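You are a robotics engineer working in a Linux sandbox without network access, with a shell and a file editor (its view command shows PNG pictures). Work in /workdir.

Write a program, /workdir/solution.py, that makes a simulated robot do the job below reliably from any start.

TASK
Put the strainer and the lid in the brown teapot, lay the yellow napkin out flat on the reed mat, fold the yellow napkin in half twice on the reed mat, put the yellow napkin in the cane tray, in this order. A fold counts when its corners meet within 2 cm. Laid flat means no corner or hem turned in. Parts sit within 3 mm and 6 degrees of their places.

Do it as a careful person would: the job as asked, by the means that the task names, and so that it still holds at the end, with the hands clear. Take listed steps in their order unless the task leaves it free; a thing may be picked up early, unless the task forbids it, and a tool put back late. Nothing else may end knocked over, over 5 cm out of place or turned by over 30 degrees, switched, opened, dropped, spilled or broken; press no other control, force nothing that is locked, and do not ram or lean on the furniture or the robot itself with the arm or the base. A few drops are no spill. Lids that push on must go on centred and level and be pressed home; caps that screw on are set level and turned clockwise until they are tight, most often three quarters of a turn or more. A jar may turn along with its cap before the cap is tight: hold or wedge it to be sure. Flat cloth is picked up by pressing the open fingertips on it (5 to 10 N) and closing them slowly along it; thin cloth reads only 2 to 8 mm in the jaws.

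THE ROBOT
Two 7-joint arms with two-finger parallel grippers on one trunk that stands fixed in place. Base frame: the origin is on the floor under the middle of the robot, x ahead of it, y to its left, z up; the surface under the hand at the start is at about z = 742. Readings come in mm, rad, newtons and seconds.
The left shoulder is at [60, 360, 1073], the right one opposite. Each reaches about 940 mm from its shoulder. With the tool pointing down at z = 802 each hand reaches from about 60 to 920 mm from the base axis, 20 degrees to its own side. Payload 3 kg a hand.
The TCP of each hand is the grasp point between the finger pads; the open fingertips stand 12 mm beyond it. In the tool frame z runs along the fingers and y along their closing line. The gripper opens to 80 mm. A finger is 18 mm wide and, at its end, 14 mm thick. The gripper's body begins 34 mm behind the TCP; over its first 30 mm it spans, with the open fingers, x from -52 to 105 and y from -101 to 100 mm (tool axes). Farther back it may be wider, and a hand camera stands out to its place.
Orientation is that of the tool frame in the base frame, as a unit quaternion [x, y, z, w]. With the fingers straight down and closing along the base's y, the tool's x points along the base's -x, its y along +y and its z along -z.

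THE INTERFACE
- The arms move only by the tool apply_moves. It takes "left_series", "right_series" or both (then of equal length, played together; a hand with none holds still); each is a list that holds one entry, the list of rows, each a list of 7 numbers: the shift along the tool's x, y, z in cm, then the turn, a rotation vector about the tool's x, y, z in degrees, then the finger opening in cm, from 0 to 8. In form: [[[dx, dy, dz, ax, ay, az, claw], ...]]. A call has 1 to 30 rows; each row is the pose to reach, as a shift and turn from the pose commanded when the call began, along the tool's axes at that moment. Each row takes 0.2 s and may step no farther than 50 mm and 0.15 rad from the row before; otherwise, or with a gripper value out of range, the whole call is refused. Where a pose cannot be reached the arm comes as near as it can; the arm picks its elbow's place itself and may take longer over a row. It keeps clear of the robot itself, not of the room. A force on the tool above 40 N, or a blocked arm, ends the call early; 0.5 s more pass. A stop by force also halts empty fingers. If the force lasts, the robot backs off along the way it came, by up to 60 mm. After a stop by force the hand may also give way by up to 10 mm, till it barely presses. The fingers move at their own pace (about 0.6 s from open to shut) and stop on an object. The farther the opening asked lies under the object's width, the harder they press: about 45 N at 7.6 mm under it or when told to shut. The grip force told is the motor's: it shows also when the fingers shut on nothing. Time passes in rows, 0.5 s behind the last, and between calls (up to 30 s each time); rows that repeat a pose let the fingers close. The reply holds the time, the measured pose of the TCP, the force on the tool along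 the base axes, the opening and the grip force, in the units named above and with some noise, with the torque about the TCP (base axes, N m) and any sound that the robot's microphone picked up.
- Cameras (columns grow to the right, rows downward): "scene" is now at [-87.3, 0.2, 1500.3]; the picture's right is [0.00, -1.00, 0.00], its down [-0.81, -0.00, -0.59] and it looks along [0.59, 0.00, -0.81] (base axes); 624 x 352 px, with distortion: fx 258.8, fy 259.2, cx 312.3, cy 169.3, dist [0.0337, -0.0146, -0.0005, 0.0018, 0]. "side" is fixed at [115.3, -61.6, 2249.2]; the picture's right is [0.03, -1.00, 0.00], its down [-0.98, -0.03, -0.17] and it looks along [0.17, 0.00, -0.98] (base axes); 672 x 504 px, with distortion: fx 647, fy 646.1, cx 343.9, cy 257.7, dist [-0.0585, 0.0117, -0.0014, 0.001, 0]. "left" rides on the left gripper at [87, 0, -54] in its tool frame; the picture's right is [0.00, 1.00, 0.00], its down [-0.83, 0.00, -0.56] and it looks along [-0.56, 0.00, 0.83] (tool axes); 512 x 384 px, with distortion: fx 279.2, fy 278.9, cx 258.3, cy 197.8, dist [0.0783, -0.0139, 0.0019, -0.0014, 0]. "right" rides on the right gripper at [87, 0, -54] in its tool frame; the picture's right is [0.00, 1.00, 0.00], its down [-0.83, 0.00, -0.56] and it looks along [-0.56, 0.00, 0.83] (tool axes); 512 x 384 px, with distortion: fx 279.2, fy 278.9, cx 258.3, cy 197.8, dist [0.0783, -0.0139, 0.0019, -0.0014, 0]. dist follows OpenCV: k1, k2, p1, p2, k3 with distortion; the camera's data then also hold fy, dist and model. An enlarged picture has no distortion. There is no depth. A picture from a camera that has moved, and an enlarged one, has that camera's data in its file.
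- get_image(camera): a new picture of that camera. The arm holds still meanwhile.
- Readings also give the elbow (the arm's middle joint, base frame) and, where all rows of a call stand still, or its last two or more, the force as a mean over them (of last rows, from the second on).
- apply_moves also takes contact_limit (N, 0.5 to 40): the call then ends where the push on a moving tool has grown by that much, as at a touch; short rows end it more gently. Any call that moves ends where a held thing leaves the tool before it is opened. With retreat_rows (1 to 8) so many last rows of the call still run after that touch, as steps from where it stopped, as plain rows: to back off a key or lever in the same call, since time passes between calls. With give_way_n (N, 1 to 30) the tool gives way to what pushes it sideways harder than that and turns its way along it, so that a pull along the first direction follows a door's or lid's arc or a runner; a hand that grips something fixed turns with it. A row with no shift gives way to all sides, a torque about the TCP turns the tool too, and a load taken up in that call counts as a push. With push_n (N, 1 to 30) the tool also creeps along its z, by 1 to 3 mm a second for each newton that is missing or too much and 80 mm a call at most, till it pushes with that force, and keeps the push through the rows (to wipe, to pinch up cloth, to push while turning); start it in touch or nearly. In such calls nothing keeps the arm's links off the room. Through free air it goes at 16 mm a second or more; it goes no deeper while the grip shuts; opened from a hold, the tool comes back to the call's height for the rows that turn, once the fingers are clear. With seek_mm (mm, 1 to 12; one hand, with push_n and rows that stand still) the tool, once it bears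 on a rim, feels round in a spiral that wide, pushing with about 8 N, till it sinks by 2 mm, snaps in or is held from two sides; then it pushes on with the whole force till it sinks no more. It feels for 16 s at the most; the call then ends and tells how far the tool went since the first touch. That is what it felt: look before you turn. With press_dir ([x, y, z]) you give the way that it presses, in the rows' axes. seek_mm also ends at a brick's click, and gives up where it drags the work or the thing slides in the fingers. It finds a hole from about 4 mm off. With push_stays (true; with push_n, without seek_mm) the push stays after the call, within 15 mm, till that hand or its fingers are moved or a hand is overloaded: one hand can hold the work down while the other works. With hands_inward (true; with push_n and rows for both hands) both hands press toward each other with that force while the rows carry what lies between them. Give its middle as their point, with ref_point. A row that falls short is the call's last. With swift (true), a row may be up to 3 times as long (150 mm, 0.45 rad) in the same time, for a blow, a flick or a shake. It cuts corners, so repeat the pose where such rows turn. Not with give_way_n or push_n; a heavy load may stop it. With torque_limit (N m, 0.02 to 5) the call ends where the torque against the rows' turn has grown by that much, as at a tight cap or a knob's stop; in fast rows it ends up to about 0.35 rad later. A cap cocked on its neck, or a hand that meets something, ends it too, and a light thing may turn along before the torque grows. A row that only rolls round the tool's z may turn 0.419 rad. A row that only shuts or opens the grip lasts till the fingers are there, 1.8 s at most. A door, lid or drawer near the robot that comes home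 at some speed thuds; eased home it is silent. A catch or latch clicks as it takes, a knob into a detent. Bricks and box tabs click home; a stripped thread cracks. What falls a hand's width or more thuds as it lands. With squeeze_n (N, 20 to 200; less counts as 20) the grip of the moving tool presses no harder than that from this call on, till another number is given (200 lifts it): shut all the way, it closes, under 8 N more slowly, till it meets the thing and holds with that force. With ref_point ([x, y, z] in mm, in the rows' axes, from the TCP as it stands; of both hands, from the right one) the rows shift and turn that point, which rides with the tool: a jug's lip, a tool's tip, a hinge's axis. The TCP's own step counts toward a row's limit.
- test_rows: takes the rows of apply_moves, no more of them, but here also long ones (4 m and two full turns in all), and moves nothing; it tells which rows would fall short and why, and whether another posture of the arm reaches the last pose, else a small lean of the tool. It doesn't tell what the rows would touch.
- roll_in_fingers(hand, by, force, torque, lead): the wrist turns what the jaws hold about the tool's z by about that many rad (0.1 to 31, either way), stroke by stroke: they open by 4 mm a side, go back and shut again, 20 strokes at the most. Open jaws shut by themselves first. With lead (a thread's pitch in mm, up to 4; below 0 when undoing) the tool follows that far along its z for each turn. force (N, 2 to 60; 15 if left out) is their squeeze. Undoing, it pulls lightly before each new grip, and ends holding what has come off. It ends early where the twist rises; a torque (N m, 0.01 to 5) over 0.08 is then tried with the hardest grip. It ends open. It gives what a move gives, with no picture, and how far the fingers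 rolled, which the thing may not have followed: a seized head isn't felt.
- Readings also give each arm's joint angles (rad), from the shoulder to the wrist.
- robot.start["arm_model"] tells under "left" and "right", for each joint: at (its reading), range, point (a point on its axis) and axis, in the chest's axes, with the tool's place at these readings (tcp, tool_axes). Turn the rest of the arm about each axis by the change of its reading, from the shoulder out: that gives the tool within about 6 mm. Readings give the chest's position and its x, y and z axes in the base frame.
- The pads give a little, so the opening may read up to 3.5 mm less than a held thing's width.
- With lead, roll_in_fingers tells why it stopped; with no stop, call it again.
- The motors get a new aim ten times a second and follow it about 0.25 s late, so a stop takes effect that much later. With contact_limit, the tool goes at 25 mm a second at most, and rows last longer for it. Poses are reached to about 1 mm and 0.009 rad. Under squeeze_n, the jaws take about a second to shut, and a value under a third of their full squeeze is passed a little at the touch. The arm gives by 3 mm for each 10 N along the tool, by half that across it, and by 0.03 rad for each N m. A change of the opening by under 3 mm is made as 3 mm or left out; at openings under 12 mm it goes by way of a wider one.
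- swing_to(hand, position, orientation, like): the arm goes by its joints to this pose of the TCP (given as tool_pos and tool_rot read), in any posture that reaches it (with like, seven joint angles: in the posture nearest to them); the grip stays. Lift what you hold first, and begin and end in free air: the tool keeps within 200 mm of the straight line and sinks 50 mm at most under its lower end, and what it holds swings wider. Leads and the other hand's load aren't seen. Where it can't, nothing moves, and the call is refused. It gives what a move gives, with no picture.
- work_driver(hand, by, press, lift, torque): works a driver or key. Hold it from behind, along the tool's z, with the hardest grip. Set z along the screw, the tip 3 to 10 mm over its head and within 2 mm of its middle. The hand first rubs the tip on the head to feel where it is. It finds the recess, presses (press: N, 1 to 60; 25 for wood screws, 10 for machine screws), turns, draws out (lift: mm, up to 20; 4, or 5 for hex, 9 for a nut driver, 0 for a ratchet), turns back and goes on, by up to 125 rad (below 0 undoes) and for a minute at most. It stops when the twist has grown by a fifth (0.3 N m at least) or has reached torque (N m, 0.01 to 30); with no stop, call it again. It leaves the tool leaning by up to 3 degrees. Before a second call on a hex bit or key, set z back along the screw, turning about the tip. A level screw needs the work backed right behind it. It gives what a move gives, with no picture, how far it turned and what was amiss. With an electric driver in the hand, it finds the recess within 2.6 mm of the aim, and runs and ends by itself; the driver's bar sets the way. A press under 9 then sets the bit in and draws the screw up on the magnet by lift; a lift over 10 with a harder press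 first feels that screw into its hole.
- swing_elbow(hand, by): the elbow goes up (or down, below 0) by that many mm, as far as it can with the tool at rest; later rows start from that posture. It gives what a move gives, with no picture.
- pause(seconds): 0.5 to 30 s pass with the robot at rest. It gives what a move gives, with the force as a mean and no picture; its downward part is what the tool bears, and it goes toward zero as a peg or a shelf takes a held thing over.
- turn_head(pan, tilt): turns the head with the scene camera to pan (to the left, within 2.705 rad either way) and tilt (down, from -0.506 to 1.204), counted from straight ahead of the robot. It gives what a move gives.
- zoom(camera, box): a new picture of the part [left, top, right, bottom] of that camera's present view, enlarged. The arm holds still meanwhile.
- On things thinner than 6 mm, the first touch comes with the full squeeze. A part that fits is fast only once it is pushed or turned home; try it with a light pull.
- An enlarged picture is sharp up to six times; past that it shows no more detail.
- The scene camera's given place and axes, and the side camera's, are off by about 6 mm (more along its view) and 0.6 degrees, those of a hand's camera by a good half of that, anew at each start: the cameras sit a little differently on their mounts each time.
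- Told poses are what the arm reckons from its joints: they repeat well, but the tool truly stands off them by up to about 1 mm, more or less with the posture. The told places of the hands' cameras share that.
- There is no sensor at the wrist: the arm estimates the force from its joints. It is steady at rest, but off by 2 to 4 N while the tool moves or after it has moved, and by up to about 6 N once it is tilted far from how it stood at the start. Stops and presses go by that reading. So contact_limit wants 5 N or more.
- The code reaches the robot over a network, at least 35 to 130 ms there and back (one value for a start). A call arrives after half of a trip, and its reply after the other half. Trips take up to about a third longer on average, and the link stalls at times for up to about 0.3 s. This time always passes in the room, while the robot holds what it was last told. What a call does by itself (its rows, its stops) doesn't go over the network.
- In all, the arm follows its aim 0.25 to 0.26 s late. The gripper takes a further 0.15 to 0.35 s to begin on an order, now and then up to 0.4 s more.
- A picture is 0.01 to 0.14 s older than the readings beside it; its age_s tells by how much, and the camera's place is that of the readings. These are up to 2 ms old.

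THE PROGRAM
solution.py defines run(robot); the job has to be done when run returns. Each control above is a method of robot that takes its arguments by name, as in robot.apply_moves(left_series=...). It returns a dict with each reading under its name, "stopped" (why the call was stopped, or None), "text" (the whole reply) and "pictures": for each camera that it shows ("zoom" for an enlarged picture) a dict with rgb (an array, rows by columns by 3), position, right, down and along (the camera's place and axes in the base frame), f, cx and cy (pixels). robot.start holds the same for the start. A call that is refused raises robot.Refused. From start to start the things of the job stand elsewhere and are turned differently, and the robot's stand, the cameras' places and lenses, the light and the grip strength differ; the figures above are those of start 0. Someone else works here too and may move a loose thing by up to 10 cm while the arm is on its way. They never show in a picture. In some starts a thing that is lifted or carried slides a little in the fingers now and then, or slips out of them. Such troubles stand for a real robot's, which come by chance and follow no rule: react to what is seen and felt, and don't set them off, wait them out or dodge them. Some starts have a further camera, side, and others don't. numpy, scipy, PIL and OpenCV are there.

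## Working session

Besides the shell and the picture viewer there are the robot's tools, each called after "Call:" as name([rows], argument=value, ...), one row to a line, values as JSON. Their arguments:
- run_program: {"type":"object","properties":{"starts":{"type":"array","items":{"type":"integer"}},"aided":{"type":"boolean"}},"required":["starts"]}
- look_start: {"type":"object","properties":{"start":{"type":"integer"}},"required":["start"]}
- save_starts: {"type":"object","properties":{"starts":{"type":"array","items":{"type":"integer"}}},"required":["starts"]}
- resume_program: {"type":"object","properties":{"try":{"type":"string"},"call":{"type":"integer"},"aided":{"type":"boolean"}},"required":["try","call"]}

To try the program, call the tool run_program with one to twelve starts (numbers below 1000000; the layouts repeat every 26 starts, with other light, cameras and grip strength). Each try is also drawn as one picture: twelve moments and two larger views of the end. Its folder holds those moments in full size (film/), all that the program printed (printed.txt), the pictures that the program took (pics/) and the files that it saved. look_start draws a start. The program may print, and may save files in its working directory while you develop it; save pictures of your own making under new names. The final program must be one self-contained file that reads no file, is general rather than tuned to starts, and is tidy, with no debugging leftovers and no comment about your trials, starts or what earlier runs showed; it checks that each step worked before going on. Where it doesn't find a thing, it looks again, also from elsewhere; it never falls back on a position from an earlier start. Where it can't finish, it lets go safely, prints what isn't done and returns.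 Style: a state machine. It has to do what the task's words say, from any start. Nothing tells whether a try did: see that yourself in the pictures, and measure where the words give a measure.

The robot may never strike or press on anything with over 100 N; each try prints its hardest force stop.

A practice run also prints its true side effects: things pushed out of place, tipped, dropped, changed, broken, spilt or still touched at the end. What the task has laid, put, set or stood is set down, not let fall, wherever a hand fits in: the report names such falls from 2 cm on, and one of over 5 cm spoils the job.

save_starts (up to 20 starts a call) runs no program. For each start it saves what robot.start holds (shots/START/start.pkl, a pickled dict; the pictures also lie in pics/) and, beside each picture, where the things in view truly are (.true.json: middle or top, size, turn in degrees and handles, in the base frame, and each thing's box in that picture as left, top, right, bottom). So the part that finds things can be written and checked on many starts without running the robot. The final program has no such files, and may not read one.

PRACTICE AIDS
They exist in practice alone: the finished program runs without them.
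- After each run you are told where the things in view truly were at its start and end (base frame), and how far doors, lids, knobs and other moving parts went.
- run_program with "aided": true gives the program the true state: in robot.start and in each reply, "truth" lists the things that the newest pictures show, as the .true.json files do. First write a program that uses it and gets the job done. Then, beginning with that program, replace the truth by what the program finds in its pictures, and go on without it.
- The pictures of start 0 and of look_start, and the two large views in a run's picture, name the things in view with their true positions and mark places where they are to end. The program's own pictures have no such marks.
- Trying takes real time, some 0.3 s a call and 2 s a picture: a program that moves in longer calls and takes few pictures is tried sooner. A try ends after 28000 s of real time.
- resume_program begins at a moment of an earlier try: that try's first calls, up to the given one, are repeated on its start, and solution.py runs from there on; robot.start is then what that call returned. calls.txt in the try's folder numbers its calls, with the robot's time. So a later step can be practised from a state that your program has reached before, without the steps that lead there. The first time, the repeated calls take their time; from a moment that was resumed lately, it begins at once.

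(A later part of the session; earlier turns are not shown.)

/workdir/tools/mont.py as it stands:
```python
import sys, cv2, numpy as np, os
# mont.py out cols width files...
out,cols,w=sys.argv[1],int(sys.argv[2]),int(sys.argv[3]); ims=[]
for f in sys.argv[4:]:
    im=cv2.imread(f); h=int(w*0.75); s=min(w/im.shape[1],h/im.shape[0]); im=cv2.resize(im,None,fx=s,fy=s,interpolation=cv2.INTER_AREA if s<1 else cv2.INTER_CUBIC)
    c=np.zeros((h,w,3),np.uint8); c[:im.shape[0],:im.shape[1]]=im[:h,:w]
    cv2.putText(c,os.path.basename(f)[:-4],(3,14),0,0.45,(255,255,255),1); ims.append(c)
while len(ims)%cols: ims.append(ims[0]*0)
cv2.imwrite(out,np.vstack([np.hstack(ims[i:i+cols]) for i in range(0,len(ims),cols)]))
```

View /tmp/m.png

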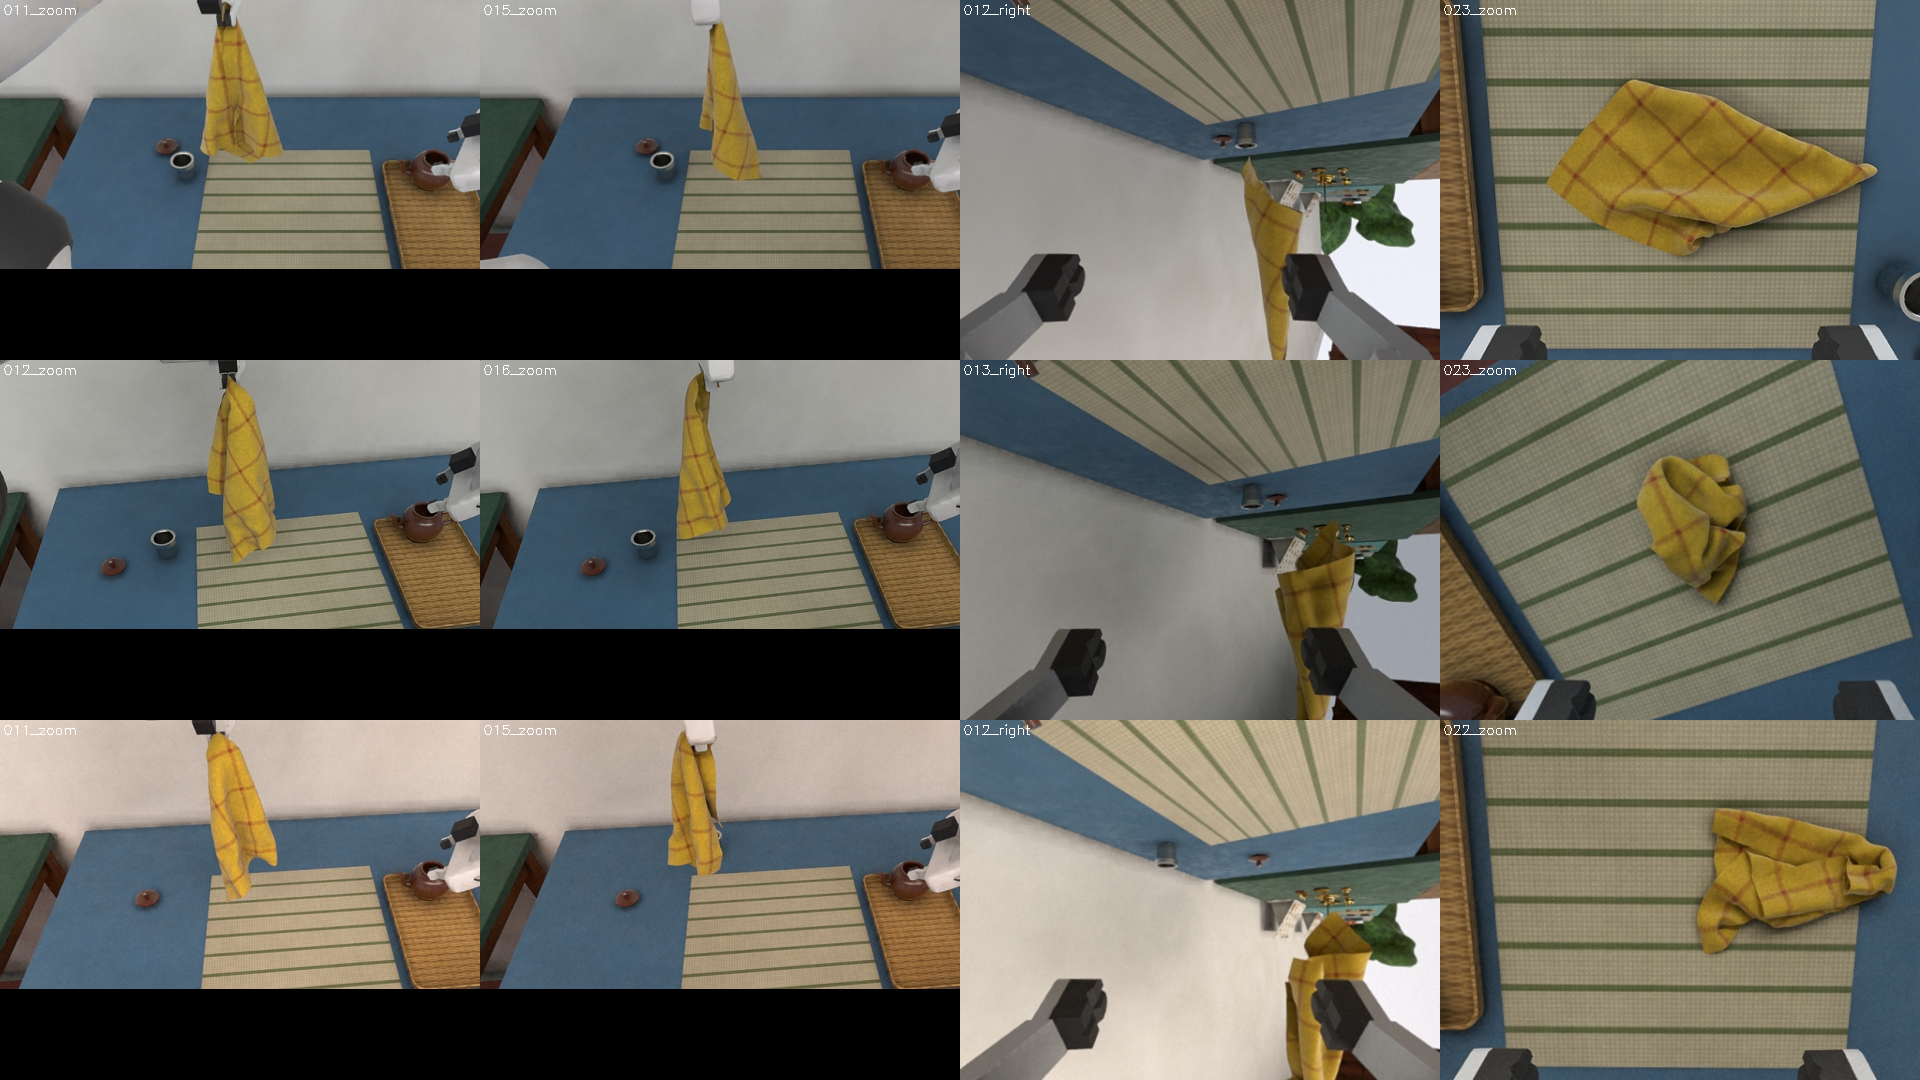

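```bash
cd /workdir/dev; cat > p_core.py <<'E'
import cv2
import numpy as np
from scipy.optimize import least_squares
from scipy.spatial.transform import Rotation

HANDS = ("left", "right")
SIDE = {"left": 1.0, "right": -1.0}
UP = np.array([0.0, 0.0, 1.0])
FINGERS_DOWN = np.diag([-1.0, 1.0, -1.0])
FINGERTIP = 12.0          # mm from the TCP to the end of the fingers
FINGER_WIDTH = 18.0
WRIST_BACK, WRIST_SIDE = 207.0, 88.0
ARM_SPAN = 706.0          # shoulder to wrist, a little short of the stretched arm


# ---------------------------------------------------------------- geometry

def unit(v):
    v = np.asarray(v, float)
    return v / max(np.linalg.norm(v), 1e-9)


def dist(a, b):
    return float(np.linalg.norm(np.asarray(a, float) - np.asarray(b, float)))


def heading(v):
    return float(np.degrees(np.arctan2(v[1], v[0])))


def along(degrees):
    return np.array([np.cos(np.radians(degrees)), np.sin(np.radians(degrees))])


def wrap(degrees):
    return (degrees + 180.0) % 360.0 - 180.0


def across(v):
    """The plane vector turned a quarter to the left."""
    return np.array([-v[1], v[0]], float)


def at(xy, z):
    return np.array([xy[0], xy[1], z], float)


def turn(axis, degrees):
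    return Rotation.from_rotvec(unit(axis) * np.radians(degrees)).as_matrix()


def tool(yaw, tilt=0.0):
    """Fingers down, the camera behind them as seen along yaw; tilt swings the fingers toward yaw."""
    return turn(UP, yaw) @ turn([0, -1, 0], tilt) @ FINGERS_DOWN


# ---------------------------------------------------------------- arms

class Arms:
    """Moves the two hands through poses given in the base frame."""

    def __init__(self, robot):
        self.robot = robot
        self.reading = dict(robot.start)
        self.aim = {h: self.pose(h) for h in HANDS}
        self.claw = {h: self.opening(h) if self.grip(h) < 3 else 0.0 for h in HANDS}
        chest = np.array(robot.start["chest position"])
        self.shoulder = {h: chest + robot.start["arm_model"][h]["point"][0] for h in HANDS}

    def pose(self, hand):
        return (np.array(self.reading[hand + "_tool_pos"], float),
                Rotation.from_quat(self.reading[hand + "_tool_rot"]).as_matrix())

    def opening(self, hand):
        return self.reading[hand + "_opening"]

    def grip(self, hand):
        return self.reading[hand + "_grasp_force"]

    def force(self, hand):
        return np.array(self.reading[hand + "_ft_force"], float)

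    def call(self, name, **arguments):
        reply = getattr(self.robot, name)(**arguments)
        self.reading.update(reply)
        return reply

    def bearing(self, hand, point):
        return heading(np.asarray(point)[:2] - self.shoulder[hand][:2])

    def spare(self, hand, position, rotation):
        """How many mm of reach the arm has left at this pose."""
        axis = rotation[:, 2]
        d = position - WRIST_BACK * axis - self.shoulder[hand]
        lengthwise = d @ axis
        return ARM_SPAN - np.hypot(lengthwise, np.linalg.norm(d - lengthwise * axis) - WRIST_SIDE)

    def leaned(self, hand, position, rotation):
        """The rotation, with the fingers swung outward as far as it takes to reach the position."""
        hinge = at(-across(along(self.bearing(hand, position))), 0)
        options = [turn(hinge, a) @ rotation for a in range(0, 61, 3)]
        spare = [self.spare(hand, position, r) for r in options]
        return next((r for r, s in zip(options, spare) if s >= 0), options[int(np.argmax(spare))])

    def rows(self, hand, poses):
        p0, r0 = self.aim[hand]
        return [[float(v) for v in (*(r0.T @ (p - p0) / 10),
                                    *Rotation.from_matrix(r0.T @ r).as_rotvec(degrees=True), claw / 10)]
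                for p, r, claw in poses]

    def trace(self, ways, step, swing):
        """Cuts ways of (position, rotation, opening) into rows of equal number; None keeps a value."""
        now = {h: (*self.aim[h], self.claw[h]) for h in ways}
        poses = {h: [] for h in ways}
        for k in range(max(map(len, ways.values()))):
            goal, spin, count = {}, {}, 1
            for h, way in ways.items():
                given = (*way[min(k, len(way) - 1)], None, None)
                goal[h] = tuple(now[h][j] if given[j] is None else given[j] for j in range(3))
                spin[h] = Rotation.from_matrix(now[h][1].T @ goal[h][1]).as_rotvec()
                count = max(count, int(np.ceil(dist(goal[h][0], now[h][0]) / step)),
                            int(np.ceil(np.linalg.norm(spin[h]) / swing)))
            for h in ways:
                for part in np.arange(1, count + 1) / count:
                    poses[h].append((now[h][0] + part * (goal[h][0] - now[h][0]),
                                     now[h][1] @ Rotation.from_rotvec(part * spin[h]).as_matrix(), goal[h][2]))
            now = goal
        return poses

    def move(self, ways, step=45.0, swing=0.14, rest=0, **options):
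        """Plays the ways together. True if every hand got to the end of its way."""
        poses = {h: p + p[-1:] * rest for h, p in self.trace(ways, step, swing).items()}
        for first in range(0, len(next(iter(poses.values()))), 30):
            part = {h: p[first:first + 30] for h, p in poses.items()}
            reply = self.call("apply_moves", **{h + "_series": [self.rows(h, p)] for h, p in part.items()}, **options)
            arrived = not reply["stopped"]
            for h, p in part.items():
                position, rotation, self.claw[h] = p[-1]
                off = dist(self.pose(h)[0], position) > 8 or \
                    Rotation.from_matrix(rotation.T @ self.pose(h)[1]).magnitude() > 0.06
                if "push_n" in options or reply["stopped"] or off:
                    self.aim[h] = self.pose(h)
                    arrived &= "push_n" in options or not off
                else:
                    self.aim[h] = (position, rotation)
            if not arrived:
                return False
        return True


# ---------------------------------------------------------------- cameras

class View:
    """A picture with its camera."""

    def __init__(self, picture):
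        self.rgb = np.ascontiguousarray(picture["rgb"])
        self.position = np.array(picture["position"], float)
        self.axes = np.array([picture[k] for k in ("right", "down", "along")], float)
        self.focal = np.array([picture["f"], picture.get("fy", picture["f"])], float)
        self.centre = np.array([picture["cx"], picture["cy"]], float)
        self.distortion = np.array(picture.get("dist", np.zeros(5)), float)
        self.size = np.array(self.rgb.shape[1::-1], float)

    def pixels(self, points):
        local = (np.asarray(points, float) - self.position) @ self.axes.T
        depth = np.maximum(local[..., 2], 1e-3)
        x, y = np.clip(local[..., 0] / depth, -2, 2), np.clip(local[..., 1] / depth, -2, 2)
        k1, k2, p1, p2, k3 = self.distortion
        r = np.minimum(x * x + y * y, 3.0)
        gain = 1 + r * (k1 + r * (k2 + r * k3))
        return np.stack([x * gain + 2 * p1 * x * y + p2 * (r + 2 * x * x),
                         y * gain + 2 * p2 * x * y + p1 * (r + 2 * y * y)], -1) * self.focal + self.centre

    def rays(self, pixels):
        flat = (np.asarray(pixels, float).reshape(-1, 2) - self.centre) / self.focal
        flat = cv2.undistortPoints(flat[:, None], np.eye(3), self.distortion)[:, 0]
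        return np.c_[flat, np.ones(len(flat))] @ self.axes

    def on_plane(self, pixels, z):
        rays = self.rays(pixels)
        return self.position[:2] + rays[:, :2] * ((z - self.position[2]) / rays[:, 2])[:, None]


class Plan:
    """A view drawn onto a level plane: rows run along the base's x, columns along its y."""

    def __init__(self, view, middle, half, z, scale=1.0):
        self.origin = np.asarray(middle, float)[:2] - half
        self.scale, self.z = scale, z
        count = np.ceil(2 * np.broadcast_to(half, 2) / scale).astype(int)
        grid = np.stack(np.meshgrid(np.arange(count[0]), np.arange(count[1]), indexing="ij"), -1)
        uv = view.pixels(np.dstack([self.origin + grid * scale, np.full(count, z)])).astype(np.float32)
        self.seen = ((uv > 1) & (uv < view.size - 2)).all(-1)
        self.rgb = cv2.remap(view.rgb, uv[..., 0], uv[..., 1], cv2.INTER_LINEAR)

    def points(self, pixels):
        return self.origin + np.asarray(pixels, float)[..., ::-1] * self.scale

    def pixels(self, points):
        return ((np.asarray(points, float)[..., :2] - self.origin) / self.scale)[..., ::-1]
E
cat > d_log.py <<'E'
import os, time, pickle, re, json
np.set_printoptions(precision=1, suppress=True, linewidth=200)
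T0=time.time(); LOG=open('log.txt','a'); START=int((re.findall(r'start(\d+)',os.getcwd()) or [0])[-1])
TRUTH={}; NCALL=[0]; NOW=[0.]
def log(*a):
    print(f'[{NCALL[0]} {NOW[0]:.0f}s {time.time()-T0:.0f}]',*a,file=LOG,flush=True)
def note_truth(r):
    for t in r.get('truth',[]): TRUTH[t['name']]=t
_call=Arms.call
def _logged(self,name,**a):
    NCALL[0]+=1
    r=_call(self,name,**a); note_truth(r); NOW[0]=r.get('t',NOW[0])
    if r.get('stopped'): log('   STOP',name,r['stopped'][:150])
    if name=='apply_moves' and ('short' in r['text'] or 'sound' in r['text']): log('   TEXT',[l[:200] for l in r['text'].split('\n') if 'short' in l or 'sound' in l])
    return r
Arms.call=_logged
def state(arms,tag,hands=HANDS):
    n=TRUTH.get('yellow napkin')
    log(tag,*[f"{h[0].upper()} {arms.pose(h)[0]} F{arms.force(h)} o{arms.opening(h)} g{arms.grip(h)}" for h in hands],(np.array(n['own_corners'],int).tolist(),n['lies_open']) if n else '')
E
cat > e3.py <<'E'
TABLE=740.; MAT=742.
def look(arms,c,half=260):
    hand='left' if c[1]>0 else 'right'; other='right' if hand=='left' else 'left'
    yaw=0; R=tool(yaw,-24); cam=at([min(c[0]-10,640),c[1]],1170); p=cam-R@[87,0,-54]
    ways={hand:[(at(arms.aim[hand][0],max(arms.aim[hand][0][2],860)),),(p,R,80)],
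          other:[(at(arms.aim[other][0],max(arms.aim[other][0][2],860)),),(at([450,c[1]+SIDE[other]*430],1000),tool(-SIDE[other]*45),80)]}
    ok=arms.move(ways)
    v=View(arms.call('get_image',camera=hand)['pictures'][hand])
    uv=v.pixels([at(np.array(c[:2])+half*np.array(s),MAT) for s in((1,1),(1,-1),(-1,1),(-1,-1))])
    lo=np.maximum(uv.min(0),0); hi=np.minimum(uv.max(0),v.size)
    z=View(arms.call('zoom',camera=hand,box=[int(x) for x in (*lo,*hi)])['pictures']['zoom'])
    pl=Plan(z,c,half+40,MAT+1)
    f=pl.rgb.astype(np.float32)+4; s=(np.minimum(f[...,0],f[...,1]*1.5)-f[...,2])/(f[...,0]+f[...,2])
    m=((cv2.GaussianBlur(s,(0,0),0.8)>0.36)&pl.seen).astype(np.uint8)
    m[pl.points(np.stack(np.meshgrid(np.arange(m.shape[1]),np.arange(m.shape[0])),-1))[...,1]<TRUTH['reed mat']['top'][1]-225]=0
    m=cv2.morphologyEx(m,cv2.MORPH_OPEN,np.ones((3,3),np.uint8))
    cs=cv2.findContours(m,cv2.RETR_EXTERNAL,cv2.CHAIN_APPROX_NONE)[0]; C=max(cs,key=cv2.contourArea)
    P=pl.points(C[:,0]); im=pl.rgb[:,:,::-1].copy()
    pickle.dump(dict(view=z.__dict__,truth=TRUTH['yellow napkin'],c=c,mat=TRUTH['reed mat']),open(f'look{NCALL[0]:03d}.pkl','wb'))
    return P,pl,im,cv2.contourArea(C)
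def leg(P,i,sg,tol=3.5):
    n=len(P); best=8
    for k in range(12,min(n//2,420),2):
        Q=P[(i+sg*np.arange(4,k))%n]; d=unit(Q[-1]-Q[0])
        if np.abs((Q-Q[0])@across(d)).max()>tol: break
        best=k
    return P[(i+sg*best)%n]
def pinch(arms,grips,var):
    # grips: hand -> (xy, yaw, tilt, width, z)
    pre={}
    for h,(q,yaw,tilt,w,z) in grips.items():
        zz=z+FINGERTIP*np.cos(np.radians(tilt))+9*abs(np.sin(np.radians(tilt)))
        pre[h]=[(at(q,zz+70),tool(yaw,tilt),w),(at(q,zz+5),)]
    ok=arms.move(pre); state(arms,f'pre {ok}',grips)
    if var%3==0:
        arms.move({h:[(None,)] for h in grips},rest=2,push_n=6); state(arms,'push',grips)
        arms.move({h:[(None,None,0)] for h in grips},push_n=6); state(arms,'shut',grips)
    elif var%3==1:
        arms.move({h:[(arms.aim[h][0]-UP*5,)] for h in grips},step=3); state(arms,'down',grips)
        arms.move({h:[(None,None,0)] for h in grips}); state(arms,'shut',grips)
    else:
        arms.move({h:[(None,)] for h in grips},rest=2,push_n=6); state(arms,'push',grips)
        arms.move({h:[(None,None,0)] for h in grips}); state(arms,'shut',grips)
    arms.move({h:[(arms.aim[h][0]+UP*3,),(None,),(arms.aim[h][0]+UP*40,)] for h in grips}); state(arms,'lifted',grips)
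    return all(arms.opening(h)>0.8 for h in grips)
def drop(arms,hs):
    arms.move({h:[(None,None,45)] for h in hs})
def run(robot):
    note_truth(robot.start); arms=Arms(robot); mat=np.array(TRUTH['reed mat']['top']); c=np.array(TRUTH['yellow napkin']['centre'])
    var=START; log('variant',var%3)
    surf=lambda q: MAT if (abs(q-mat[:2])<220).all() else TABLE
    for it in range(5):
        P,pl,im,area=look(arms,c); T=np.array(TRUTH['yellow napkin']['own_corners']); cen=P.mean(0); state(arms,f'look {it} area {area}',[])
        cands=[]
        for t in T:
            i=np.argmin(np.linalg.norm(P-t[:2],axis=1))
            if dist(P[i],t[:2])<10 and t[2]<750:
                idx=(i+np.arange(-12,13))%len(P); i=idx[np.argmax((P[idx]-(P[(i-20)%len(P)]+P[(i+20)%len(P)])/2)@unit(P[i]-(P[(i-20)%len(P)]+P[(i+20)%len(P)])/2))]
                a,b=leg(P,i,1),leg(P,i,-1); ang=abs(wrap(heading(a-P[i])-heading(b-P[i])))
                log('  corner',P[i],t,round(dist(a,P[i])),round(dist(b,P[i])),round(ang))
                cv2.circle(im,tuple(int(x) for x in pl.pixels(P[i])),4,(0,0,255),1)
                if 70<ang<110: cands+= [(dist(a,P[i]),P[i],a,b),(dist(b,P[i]),P[i],b,a)]
        cv2.imwrite(f'plan{it}.png',im[::-1,::-1])
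        if TRUTH['yellow napkin']['lies_open']>0.95 or it==4: break
        cands.sort(key=lambda x:-x[0])
        if it>0 and cands and cands[0][0]>125:
            L,C,E,O=cands[0]; d=unit(E-C); n=across(d); n*=np.sign(n@(O-C))
            full=L>245; L=min(L,285)
            qs=[C+d*14+n*14,C+d*(L-(14 if full else 10))+n*14]
            qs.sort(key=lambda q:-(q[1]+0.01*q[0])); hd=heading(qs[0]-qs[1]); span=dist(*qs); tilt=15 if span<200 else 0
            log('two',qs,hd,span)
            if not pinch(arms,{'left':(qs[0],hd-180,tilt,40,surf(qs[0])),'right':(qs[1],hd,tilt,40,surf(qs[1]))},var):
                drop(arms,HANDS); continue
            m0=(qs[0]+qs[1])/2; yc=np.clip(0,mat[1]-60,mat[1]+60); xn=mat[0]-220+30
            way=[(at(m0,MAT+200),hd),(at([xn+300,yc],MAT+(310 if full else 350)),90),(at([xn+130,yc],MAT+110),90),(at([xn+50,yc],MAT+35),90),(at([xn,yc],MAT+20),90)]
            W={}
            for h in HANDS:
                W[h]=[]
                for p,a in way:
                    q=p+SIDE[h]*at(along(a),0)*span/2; W[h].append((q,arms.leaned(h,q,tool(a-180 if h=='left' else a,tilt))))
            ok=arms.move({h:w[:2] for h,w in W.items()},rest=2); state(arms,f'hang {ok}')
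            arms.call('get_image',camera='scene')
            ok=arms.move({h:w[2:] for h,w in W.items()},step=35); state(arms,f'laid {ok}')
            drop(arms,HANDS); c=at([xn+140,yc],MAT)
        else:
            if cands and it>0:
                k=max(cands,key=lambda k:dist(k[1],cen)); C=k[1]; d=unit(unit(k[2]-C)+unit(k[3]-C))
            else:
                C=P[np.argmax(np.linalg.norm(P-cen,axis=1))]; near=P[np.linalg.norm(P-C,axis=1)<35]; d=unit(near.mean(0)-C)
            q=C+d*22; b=arms.bearing('left',q); yaw=b+(heading(d)-b+90)%180-90
            log('one',q,yaw)
            if not pinch(arms,{'left':(q,yaw,0,48,surf(q))},var):
                drop(arms,['left']); continue
            x=min(mat[0]-40,560); y0=max(mat[1]-130,-170)
            way=[at(q,1000),at([x,y0],1165),at([x,y0+200],900),at([x,y0+340],790),at([x,y0+430],765)]
            W=[(p,arms.leaned('left',p,tool(yaw if k==0 else -10))) for k,p in enumerate(way)]
            ok=arms.move({'left':W[:2],'right':[(at([400,-520],1050),tool(0))]},rest=2); state(arms,f'hang {ok}',['left'])
            ok=arms.move({'left':W[2:]}); state(arms,f'laid {ok}',['left'])
            drop(arms,['left']); c=at([x,y0+220],MAT)
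E
cat p_core.py d_log.py e3.py > ../solution.py; python3 -m py_compile ../solution.py
```

```text
(no output)
```

Call:
run_program(starts=[0,1,3,5,7,8,9,10,11], aided=true)

```text
start 0: the program ran to its end; ended at 88 s after 43 calls; force stops 2, the hardest at 40 N; side effects: none; picture: runs/006_start0/film.png
truly, at the start (base frame, mm): teapot strainer middle [595.0, 253.0, 768.0], turned -26.0 degrees; brown teapot lid middle [694.0, 322.0, 756.0], turned -24.0 degrees; yellow napkin middle [403.0, 375.0, 759.0], its own corners [[319.0, 367.0, 741.0], [335.0, 291.0, 741.0], [491.0, 331.0, 741.0], [369.0, 393.0, 760.0]], 21% lying open; reed mat top [465.0, -20.0, 742.0], turned 0.0 degrees; tea tray top [447.0, -370.0, 745.0], turned -90.0 degrees; brown teapot middle [570.0, -370.0, 785.0], turned -90.0 degrees; cane tray middle [447.0, -370.0, 751.0], turned -90.0 degrees
truly, at the end (base frame, mm): teapot strainer middle [595.0, 253.0, 768.0], turned -26.0 degrees; brown teapot lid middle [694.0, 322.0, 756.0], turned -24.0 degrees; yellow napkin middle [400.0, 120.0, 750.0], its own corners [[427.0, -63.0, 745.0], [444.0, 71.0, 747.0], [444.0, 296.0, 755.0], [396.0, 43.0, 751.0]], 35% lying open; reed mat top [465.0, -20.0, 742.0], turned 0.0 degrees; tea tray top [447.0, -370.0, 745.0], turned -90.0 degrees; brown teapot middle [570.0, -370.0, 785.0], turned -90.0 degrees; cane tray middle [447.0, -370.0, 751.0], turned -90.0 degrees

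start 1: the program ran to its end; ended at 89 s after 45 calls; force stops 0; side effects: none; picture: runs/006_start1/film.png
truly, at the start (base frame, mm): teapot strainer middle [743.0, 131.0, 768.0], turned 114.0 degrees; brown teapot lid middle [642.0, 342.0, 756.0], turned 41.0 degrees; yellow napkin middle [364.0, 312.0, 758.0], its own corners [[295.0, 344.0, 741.0], [331.0, 262.0, 741.0], [465.0, 257.0, 747.0], [418.0, 421.0, 742.0]], 27% lying open; reed mat top [465.0, -20.0, 742.0], turned 0.0 degrees; tea tray top [447.0, -370.0, 745.0], turned -90.0 degrees; brown teapot middle [570.0, -370.0, 785.0], turned -90.0 degrees; cane tray middle [447.0, -370.0, 751.0], turned -90.0 degrees
truly, at the end (base frame, mm): teapot strainer middle [743.0, 131.0, 768.0], turned 114.0 degrees; brown teapot lid middle [642.0, 342.0, 756.0], turned 41.0 degrees; yellow napkin middle [395.0, 54.0, 748.0], its own corners [[552.0, 176.0, 743.0], [355.0, 27.0, 743.0], [263.0, -65.0, 746.0], [482.0, -19.0, 744.0]], 62% lying open; reed mat top [465.0, -20.0, 742.0], turned 0.0 degrees; tea tray top [447.0, -370.0, 745.0], turned -90.0 degrees

start 3: the program ran to its end; ended at 90 s after 43 calls; force stops 0; side effects: none; picture: runs/006_start3/film.png
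truly, at the start (base frame, mm): teapot strainer middle [745.0, 172.0, 768.0], turned 36.0 degrees; brown teapot lid middle [713.0, 301.0, 756.0], turned 14.0 degrees; yellow napkin middle [530.0, 237.0, 762.0], its own corners [[446.0, 222.0, 744.0], [519.0, 162.0, 741.0], [651.0, 236.0, 741.0], [490.0, 254.0, 777.0]], 23% lying open; reed mat top [615.0, -120.0, 742.0], turned 0.0 degrees; tea tray top [597.0, -470.0, 745.0], turned -90.0 degrees; brown teapot middle [720.0, -470.0, 785.0], turned -90.0 degrees; cane tray middle [597.0, -470.0, 751.0], turned -90.0 degrees
truly, at the end (base frame, mm): teapot strainer middle [745.0, 172.0, 768.0], turned 36.0 degrees; brown teapot lid middle [713.0, 301.0, 756.0], turned 14.0 degrees; yellow napkin middle [531.0, 98.0, 749.0], its own corners [[529.0, -87.0, 743.0], [422.0, 62.0, 752.0], [568.0, 297.0, 748.0], [559.0, 63.0, 743.0]], 43% lying open; reed mat top [615.0, -120.0, 742.0], turned 0.0 degrees; tea tray top [597.0, -470.0, 745.0], turned -90.0 degrees; cane tray middle [597.0, -470.0, 751.0], turned -90.0 degrees; brown teapot middle [720.0, -470.0, 785.0], turned -90.0 degrees

start 5: the program ran to its end; ended at 96 s after 43 calls; force stops 0; side effects: none; picture: runs/006_start5/film.png
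truly, at the start (base frame, mm): teapot strainer middle [739.0, 324.0, 768.0], turned 4.0 degrees; brown teapot lid middle [672.0, 449.0, 756.0], turned 21.0 degrees; yellow napkin middle [452.0, 451.0, 761.0], its own corners [[372.0, 447.0, 749.0], [439.0, 372.0, 741.0], [556.0, 428.0, 741.0], [403.0, 488.0, 764.0]], 21% lying open; reed mat top [515.0, 80.0, 742.0], turned 0.0 degrees; tea tray top [497.0, -270.0, 745.0], turned -90.0 degrees; brown teapot middle [620.0, -270.0, 785.0], turned -90.0 degrees; cane tray middle [497.0, -270.0, 751.0], turned -90.0 degrees
truly, at the end (base frame, mm): teapot strainer middle [739.0, 324.0, 768.0], turned 4.0 degrees; brown teapot lid middle [672.0, 449.0, 756.0], turned 21.0 degrees; yellow napkin middle [427.0, 225.0, 750.0], its own corners [[401.0, 47.0, 747.0], [500.0, 146.0, 750.0], [497.0, 409.0, 753.0], [446.0, 157.0, 763.0]], 40% lying open; reed mat top [515.0, 80.0, 742.0], turned 0.0 degrees; tea tray top [497.0, -270.0, 745.0], turned -90.0 degrees; cane tray middle [497.0, -270.0, 751.0], turned -90.0 degrees; brown teapot middle [620.0, -270.0, 785.0], turned -90.0 degrees

start 7: the program ran to its end; ended at 71 s after 43 calls; force stops 0; side effects: none; picture: runs/006_start7/film.png
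truly, at the start (base frame, mm): teapot strainer middle [672.0, 234.0, 768.0], turned -63.0 degrees; brown teapot lid middle [681.0, 424.0, 756.0], turned 13.0 degrees; yellow napkin middle [468.0, 339.0, 760.0], its own corners [[391.0, 335.0, 741.0], [465.0, 270.0, 741.0], [586.0, 335.0, 741.0], [418.0, 376.0, 759.0]], 22% lying open; reed mat top [565.0, -20.0, 742.0], turned 0.0 degrees; tea tray top [547.0, -370.0, 745.0], turned -90.0 degrees
truly, at the end (base frame, mm): teapot strainer middle [672.0, 234.0, 768.0], turned -63.0 degrees; brown teapot lid middle [681.0, 424.0, 756.0], turned 13.0 degrees; yellow napkin middle [530.0, -28.0, 752.0], its own corners [[533.0, -68.0, 755.0], [599.0, -75.0, 745.0], [610.0, -41.0, 743.0], [505.0, 0.0, 744.0]], 27% lying open; reed mat top [565.0, -20.0, 742.0], turned 0.0 degrees; tea tray top [547.0, -370.0, 745.0], turned -90.0 degrees

start 8: the program crashed; ended at 0 s after 1 calls; force stops 0; side effects: none; picture: runs/006_start8/film.png
truly, at the start (base frame, mm): teapot strainer middle [732.0, 92.0, 768.0], turned 63.0 degrees; brown teapot lid middle [740.0, 213.0, 756.0], turned 169.0 degrees; yellow napkin middle [536.0, 123.0, 760.0], its own corners [[453.0, 118.0, 746.0], [526.0, 56.0, 741.0], [651.0, 123.0, 741.0], [497.0, 148.0, 768.0]], 21% lying open; reed mat top [615.0, -220.0, 742.0], turned 0.0 degrees; tea tray top [597.0, -570.0, 745.0], turned -90.0 degrees; cane tray middle [597.0, -570.0, 751.0], turned -90.0 degrees; brown teapot middle [720.0, -570.0, 785.0], turned -90.0 degrees
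truly, at the end (base frame, mm): teapot strainer middle [732.0, 92.0, 768.0], turned 63.0 degrees; brown teapot lid middle [740.0, 213.0, 756.0], turned 169.0 degrees; yellow napkin middle [536.0, 123.0, 760.0], its own corners [[453.0, 118.0, 746.0], [526.0, 56.0, 741.0], [651.0, 123.0, 741.0], [497.0, 148.0, 768.0]], 21% lying open; reed mat top [615.0, -220.0, 742.0], turned 0.0 degrees; tea tray top [597.0, -570.0, 745.0], turned -90.0 degrees; cane tray middle [597.0, -570.0, 751.0], turned -90.0 degrees; brown teapot middle [720.0, -570.0, 785.0], turned -90.0 degrees
Traceback (most recent call last):
  File "solution.py", line 273, in run
    P,pl,im,area=look(arms,c); T=np.array(TRUTH['yellow napkin']['own_corners']); cen=P.mean(0); state(arms,f'look {it} area {area}',[])
                 ~~~~^^^^^^^^
  File "solution.py", line 227, in look
    ok=arms.move(ways)
  File "solution.py", line 135, in move
    reply = self.call("apply_moves", **{h + "_series": [self.rows(h, p)] for h, p in part.items()}, **options)
  File "solution.py", line 213, in _logged
    r=_call(self,name,**a); note_truth(r); NOW[0]=r.get('t',NOW[0])
  File "solution.py", line 84, in call
    reply = getattr(self.robot, name)(**arguments)
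Refused: 8.01 is not a number from 0 to 8

start 9: the program ran to its end; ended at 86 s after 46 calls; force stops 0; side effects: none; picture: runs/006_start9/film.png
truly, at the start (base frame, mm): teapot strainer middle [791.0, 246.0, 768.0], turned -126.0 degrees; brown teapot lid middle [676.0, 387.0, 756.0], turned 84.0 degrees; yellow napkin middle [511.0, 308.0, 761.0], its own corners [[429.0, 308.0, 741.0], [483.0, 249.0, 741.0], [607.0, 260.0, 757.0], [477.0, 340.0, 777.0]], 23% lying open; reed mat top [565.0, -70.0, 742.0], turned 0.0 degrees; tea tray top [547.0, -420.0, 745.0], turned -90.0 degrees
truly, at the end (base frame, mm): teapot strainer middle [791.0, 246.0, 768.0], turned -126.0 degrees; brown teapot lid middle [676.0, 387.0, 756.0], turned 84.0 degrees; yellow napkin middle [483.0, 3.0, 749.0], its own corners [[553.0, -166.0, 743.0], [591.0, 94.0, 743.0], [485.0, 81.0, 761.0], [386.0, -81.0, 754.0]], 70% lying open; reed mat top [565.0, -70.0, 742.0], turned 0.0 degrees; tea tray top [547.0, -420.0, 745.0], turned -90.0 degrees

start 10: the program ran to its end; ended at 85 s after 43 calls; force stops 0; side effects: none; picture: runs/006_start10/film.png
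truly, at the start (base frame, mm): teapot strainer middle [781.0, 136.0, 768.0], turned -49.0 degrees; brown teapot lid middle [664.0, 358.0, 756.0], turned -110.0 degrees; yellow napkin middle [449.0, 343.0, 753.0], its own corners [[361.0, 374.0, 741.0], [368.0, 289.0, 741.0], [568.0, 335.0, 741.0], [421.0, 388.0, 777.0]], 29% lying open; reed mat top [515.0, 30.0, 742.0], turned 0.0 degrees; tea tray top [497.0, -320.0, 745.0], turned -90.0 degrees; brown teapot middle [620.0, -320.0, 785.0], turned -90.0 degrees; cane tray middle [497.0, -320.0, 751.0], turned -90.0 degrees
truly, at the end (base frame, mm): teapot strainer middle [781.0, 136.0, 768.0], turned -49.0 degrees; brown teapot lid middle [664.0, 358.0, 756.0], turned -110.0 degrees; yellow napkin middle [470.0, 147.0, 751.0], its own corners [[486.0, 63.0, 757.0], [458.0, -13.0, 743.0], [460.0, 102.0, 743.0], [497.0, 330.0, 754.0]], 36% lying open; reed mat top [515.0, 30.0, 742.0], turned 0.0 degrees; tea tray top [497.0, -320.0, 745.0], turned -90.0 degrees; cane tray middle [497.0, -320.0, 751.0], turned -90.0 degrees; brown teapot middle [620.0, -320.0, 785.0], turned -90.0 degrees

start 11: the program ran to its end; ended at 91 s after 43 calls; force stops 1, the hardest at 40 N; side effects: none; picture: runs/006_start11/film.png
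truly, at the start (base frame, mm): teapot strainer middle [730.0, 142.0, 768.0], turned -138.0 degrees; brown teapot lid middle [897.0, 165.0, 756.0], turned -134.0 degrees; yellow napkin middle [552.0, 264.0, 760.0], its own corners [[460.0, 298.0, 741.0], [471.0, 221.0, 741.0], [663.0, 229.0, 741.0], [519.0, 305.0, 763.0]], 23% lying open; reed mat top [615.0, -120.0, 742.0], turned 0.0 degrees; tea tray top [597.0, -470.0, 745.0], turned -90.0 degrees; cane tray middle [597.0, -470.0, 751.0], turned -90.0 degrees; brown teapot middle [720.0, -470.0, 785.0], turned -90.0 degrees
truly, at the end (base frame, mm): teapot strainer middle [730.0, 142.0, 768.0], turned -138.0 degrees; brown teapot lid middle [897.0, 165.0, 756.0], turned -134.0 degrees; yellow napkin middle [523.0, 105.0, 752.0], its own corners [[599.0, 80.0, 755.0], [461.0, -5.0, 744.0], [614.0, 55.0, 762.0], [540.0, 302.0, 745.0]], 42% lying open; reed mat top [615.0, -120.0, 742.0], turned 0.0 degrees; tea tray top [597.0, -470.0, 745.0], turned -90.0 degrees; cane tray middle [597.0, -470.0, 751.0], turned -90.0 degrees; brown teapot middle [720.0, -470.0, 785.0], turned -90.0 degrees
```

```bash
cd /workdir; python3 tools/mont.py /tmp/m.png 10 200 $(for d in runs/006*; do for i in 0 1 2 3 4; do if [ -f $d/plan$i.png ]; then echo $d/plan$i.png; else echo $d/plan0.png; fi; done; done); ls -d runs/006*
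```

```text
runs/006_start0
runs/006_start1
runs/006_start10
runs/006_start11
runs/006_start3
runs/006_start5
runs/006_start7
runs/006_start8
runs/006_start9[ WARN:0@0.294] global loadsave.cpp:275 findDecoder imread_('runs/006_start8/plan0.png'): can't open/read file: check file path/integrity
Traceback (most recent call last):
  File "/workdir/tools/mont.py", line 5, in <module>
    im=cv2.imread(f); h=int(w*0.75); s=min(w/im.shape[1],h/im.shape[0]); im=cv2.resize(im,None,fx=s,fy=s,interpolation=cv2.INTER_AREA if s<1 else cv2.INTER_CUBIC)
                                             ^^^^^^^^
AttributeError: 'NoneType' object has no attribute 'shape'
```

```bash
cd /workdir; cat > tools/rows.py <<'E'
import sys, glob, cv2, numpy as np, re
# rows.py out run pattern size maxcols [starts...]
out,run,pat,w,mc=sys.argv[1],sys.argv[2],sys.argv[3],int(sys.argv[4]),int(sys.argv[5]); only=sys.argv[6:]
rows=[]
for d in sorted(glob.glob(f'runs/{run}_*'),key=lambda d:int(re.findall(r'start(\d+)',d)[0])):
    s=re.findall(r'start(\d+)',d)[0]
    if only and s not in only: continue
    fs=sorted(glob.glob(d+'/'+pat))
    for k in range(0,len(fs),mc):
        r=np.zeros((w,w*mc,3),np.uint8)
        for i,f in enumerate(fs[k:k+mc]):
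            im=cv2.imread(f); sc=w/max(im.shape[:2]); im=cv2.resize(im,None,fx=sc,fy=sc,interpolation=cv2.INTER_AREA)[:w,:w]
            r[:im.shape[0],i*w:i*w+im.shape[1]]=im; cv2.putText(r,s+':'+f.split('/')[-1][:-4],(i*w+2,12),0,0.42,(255,255,255),1)
        rows.append(r)
cv2.imwrite(out,np.vstack(rows))
E
python3 tools/rows.py /tmp/m.png 006 'plan*.png' 250 5; cut -c1-210 runs/006_start0/log.txt | head -24
```

```text
[0 0s 0] variant 0
[3 2s 6] look 0 area 14328.5 ([[319, 367, 741], [335, 291, 741], [491, 331, 741], [369, 393, 760]], 0.21)
[3 2s 6]   corner [319. 366.] [319. 367. 741.] 16 55 56
[3 2s 6]   corner [335. 292.] [335. 291. 741.] 26 40 73
[3 2s 6]   corner [501. 341.] [491. 331. 741.] 15 40 67
[3 2s 6] one [348.8 309.2] 51.3090583784724
[4 6s 12] pre True L [348.2 309.5 756.9] F[-0.6 -2.7  0.8] o48.0 g0.0 ([[319, 367, 741], [335, 291, 741], [491, 331, 741], [369, 393, 760]], 0.21)
[5 8s 17] push L [349.  309.2 752.6] F[-0.5 -2.9  0.7] o48.0 g0.0 ([[319, 367, 741], [335, 291, 741], [491, 331, 741], [369, 393, 760]], 0.21)
[6 9s 24]    STOP apply_moves stopped in row 1 (left hand): the force on the tool passed its limit at 40 N (the readings are from after the stop); the commanded pose is now the mea
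[6 9s 24] shut L [348.1 309.  753.1] F[ 1.6 -2.6  0.4] o2.1 g45.2 ([[318, 367, 741], [328, 293, 746], [491, 331, 741], [369, 393, 759]], 0.2)
[7 10s 26]    STOP apply_moves stopped in row 1 (left hand): the force on the tool passed its limit at 40 N (the readings are from after the stop); the commanded pose is now the mea
[7 10s 26] lifted L [348.3 308.8 753.5] F[ 1.1 -3.1 -0.7] o2.1 g45.4 ([[318, 367, 741], [328, 293, 747], [491, 331, 741], [369, 393, 759]], 0.2)
[8 15s 55] hang True L [ 424.4 -150.2 1163. ] F[ 0.5 -1.2 -2. ] o2.1 g45.5 ([[457, -132, 932], [401, -140, 1157], [431, -153, 929], [470, -100, 823]], 0.14)
[9 19s 72] laid True L [424.5 280.9 763.4] F[ 2.5 -2.6  0.6] o2.1 g45.1 ([[441, 60, 744], [401, 291, 757], [405, 49, 761], [481, -7, 748]], 0.32)
[13 22s 84] look 1 area 27935.5 ([[441, 60, 744], [420, 316, 741], [405, 49, 761], [481, -7, 748]], 0.33)
[13 22s 84]   corner [444.  64.] [441.  60. 744.] 32 24 28
[13 22s 84]   corner [418. 307.] [420. 316. 741.] 49 38 56
[13 22s 84]   corner [477.  -8.] [481.  -7. 748.] 87 61 94
[13 22s 84] one [481.   13.6] -100.46031277658025
[14 26s 90] pre True L [481.   13.7 757.4] F[ 1.8 -1.8 -0.6] o47.9 g0.0 ([[441, 60, 744], [420, 316, 741], [405, 49, 761], [481, -7, 748]], 0.33)
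[15 27s 94] push L [480.7  13.8 755.8] F[ 2.  -3.7  5. ] o47.9 g0.0 ([[441, 60, 744], [420, 316, 741], [405, 49, 761], [481, -7, 747]], 0.33)
[16 33s 117] shut L [480.9  13.8 755.8] F[-0.8 -2.8  5.5] o2.3 g21.2 ([[441, 60, 744], [422, 315, 742], [409, 47, 761], [479, 7, 764]], 0.32)
[17 34s 125] lifted L [480.1  14.  792.6] F[ 3.4 -2.2 -1. ] o2.3 g21.2 ([[442, 64, 747], [422, 315, 744], [409, 48, 766], [478, 7, 801]], 0.32)
[18 39s 150] hang True L [ 427.1 -150.4 1162.1] F[ 1.1 -3.1 -0.1] o2.3 g21.1 ([[428, -168, 1064], [346, -139, 803], [438, -57, 933], [434, -152, 1169]], 0.15)
```

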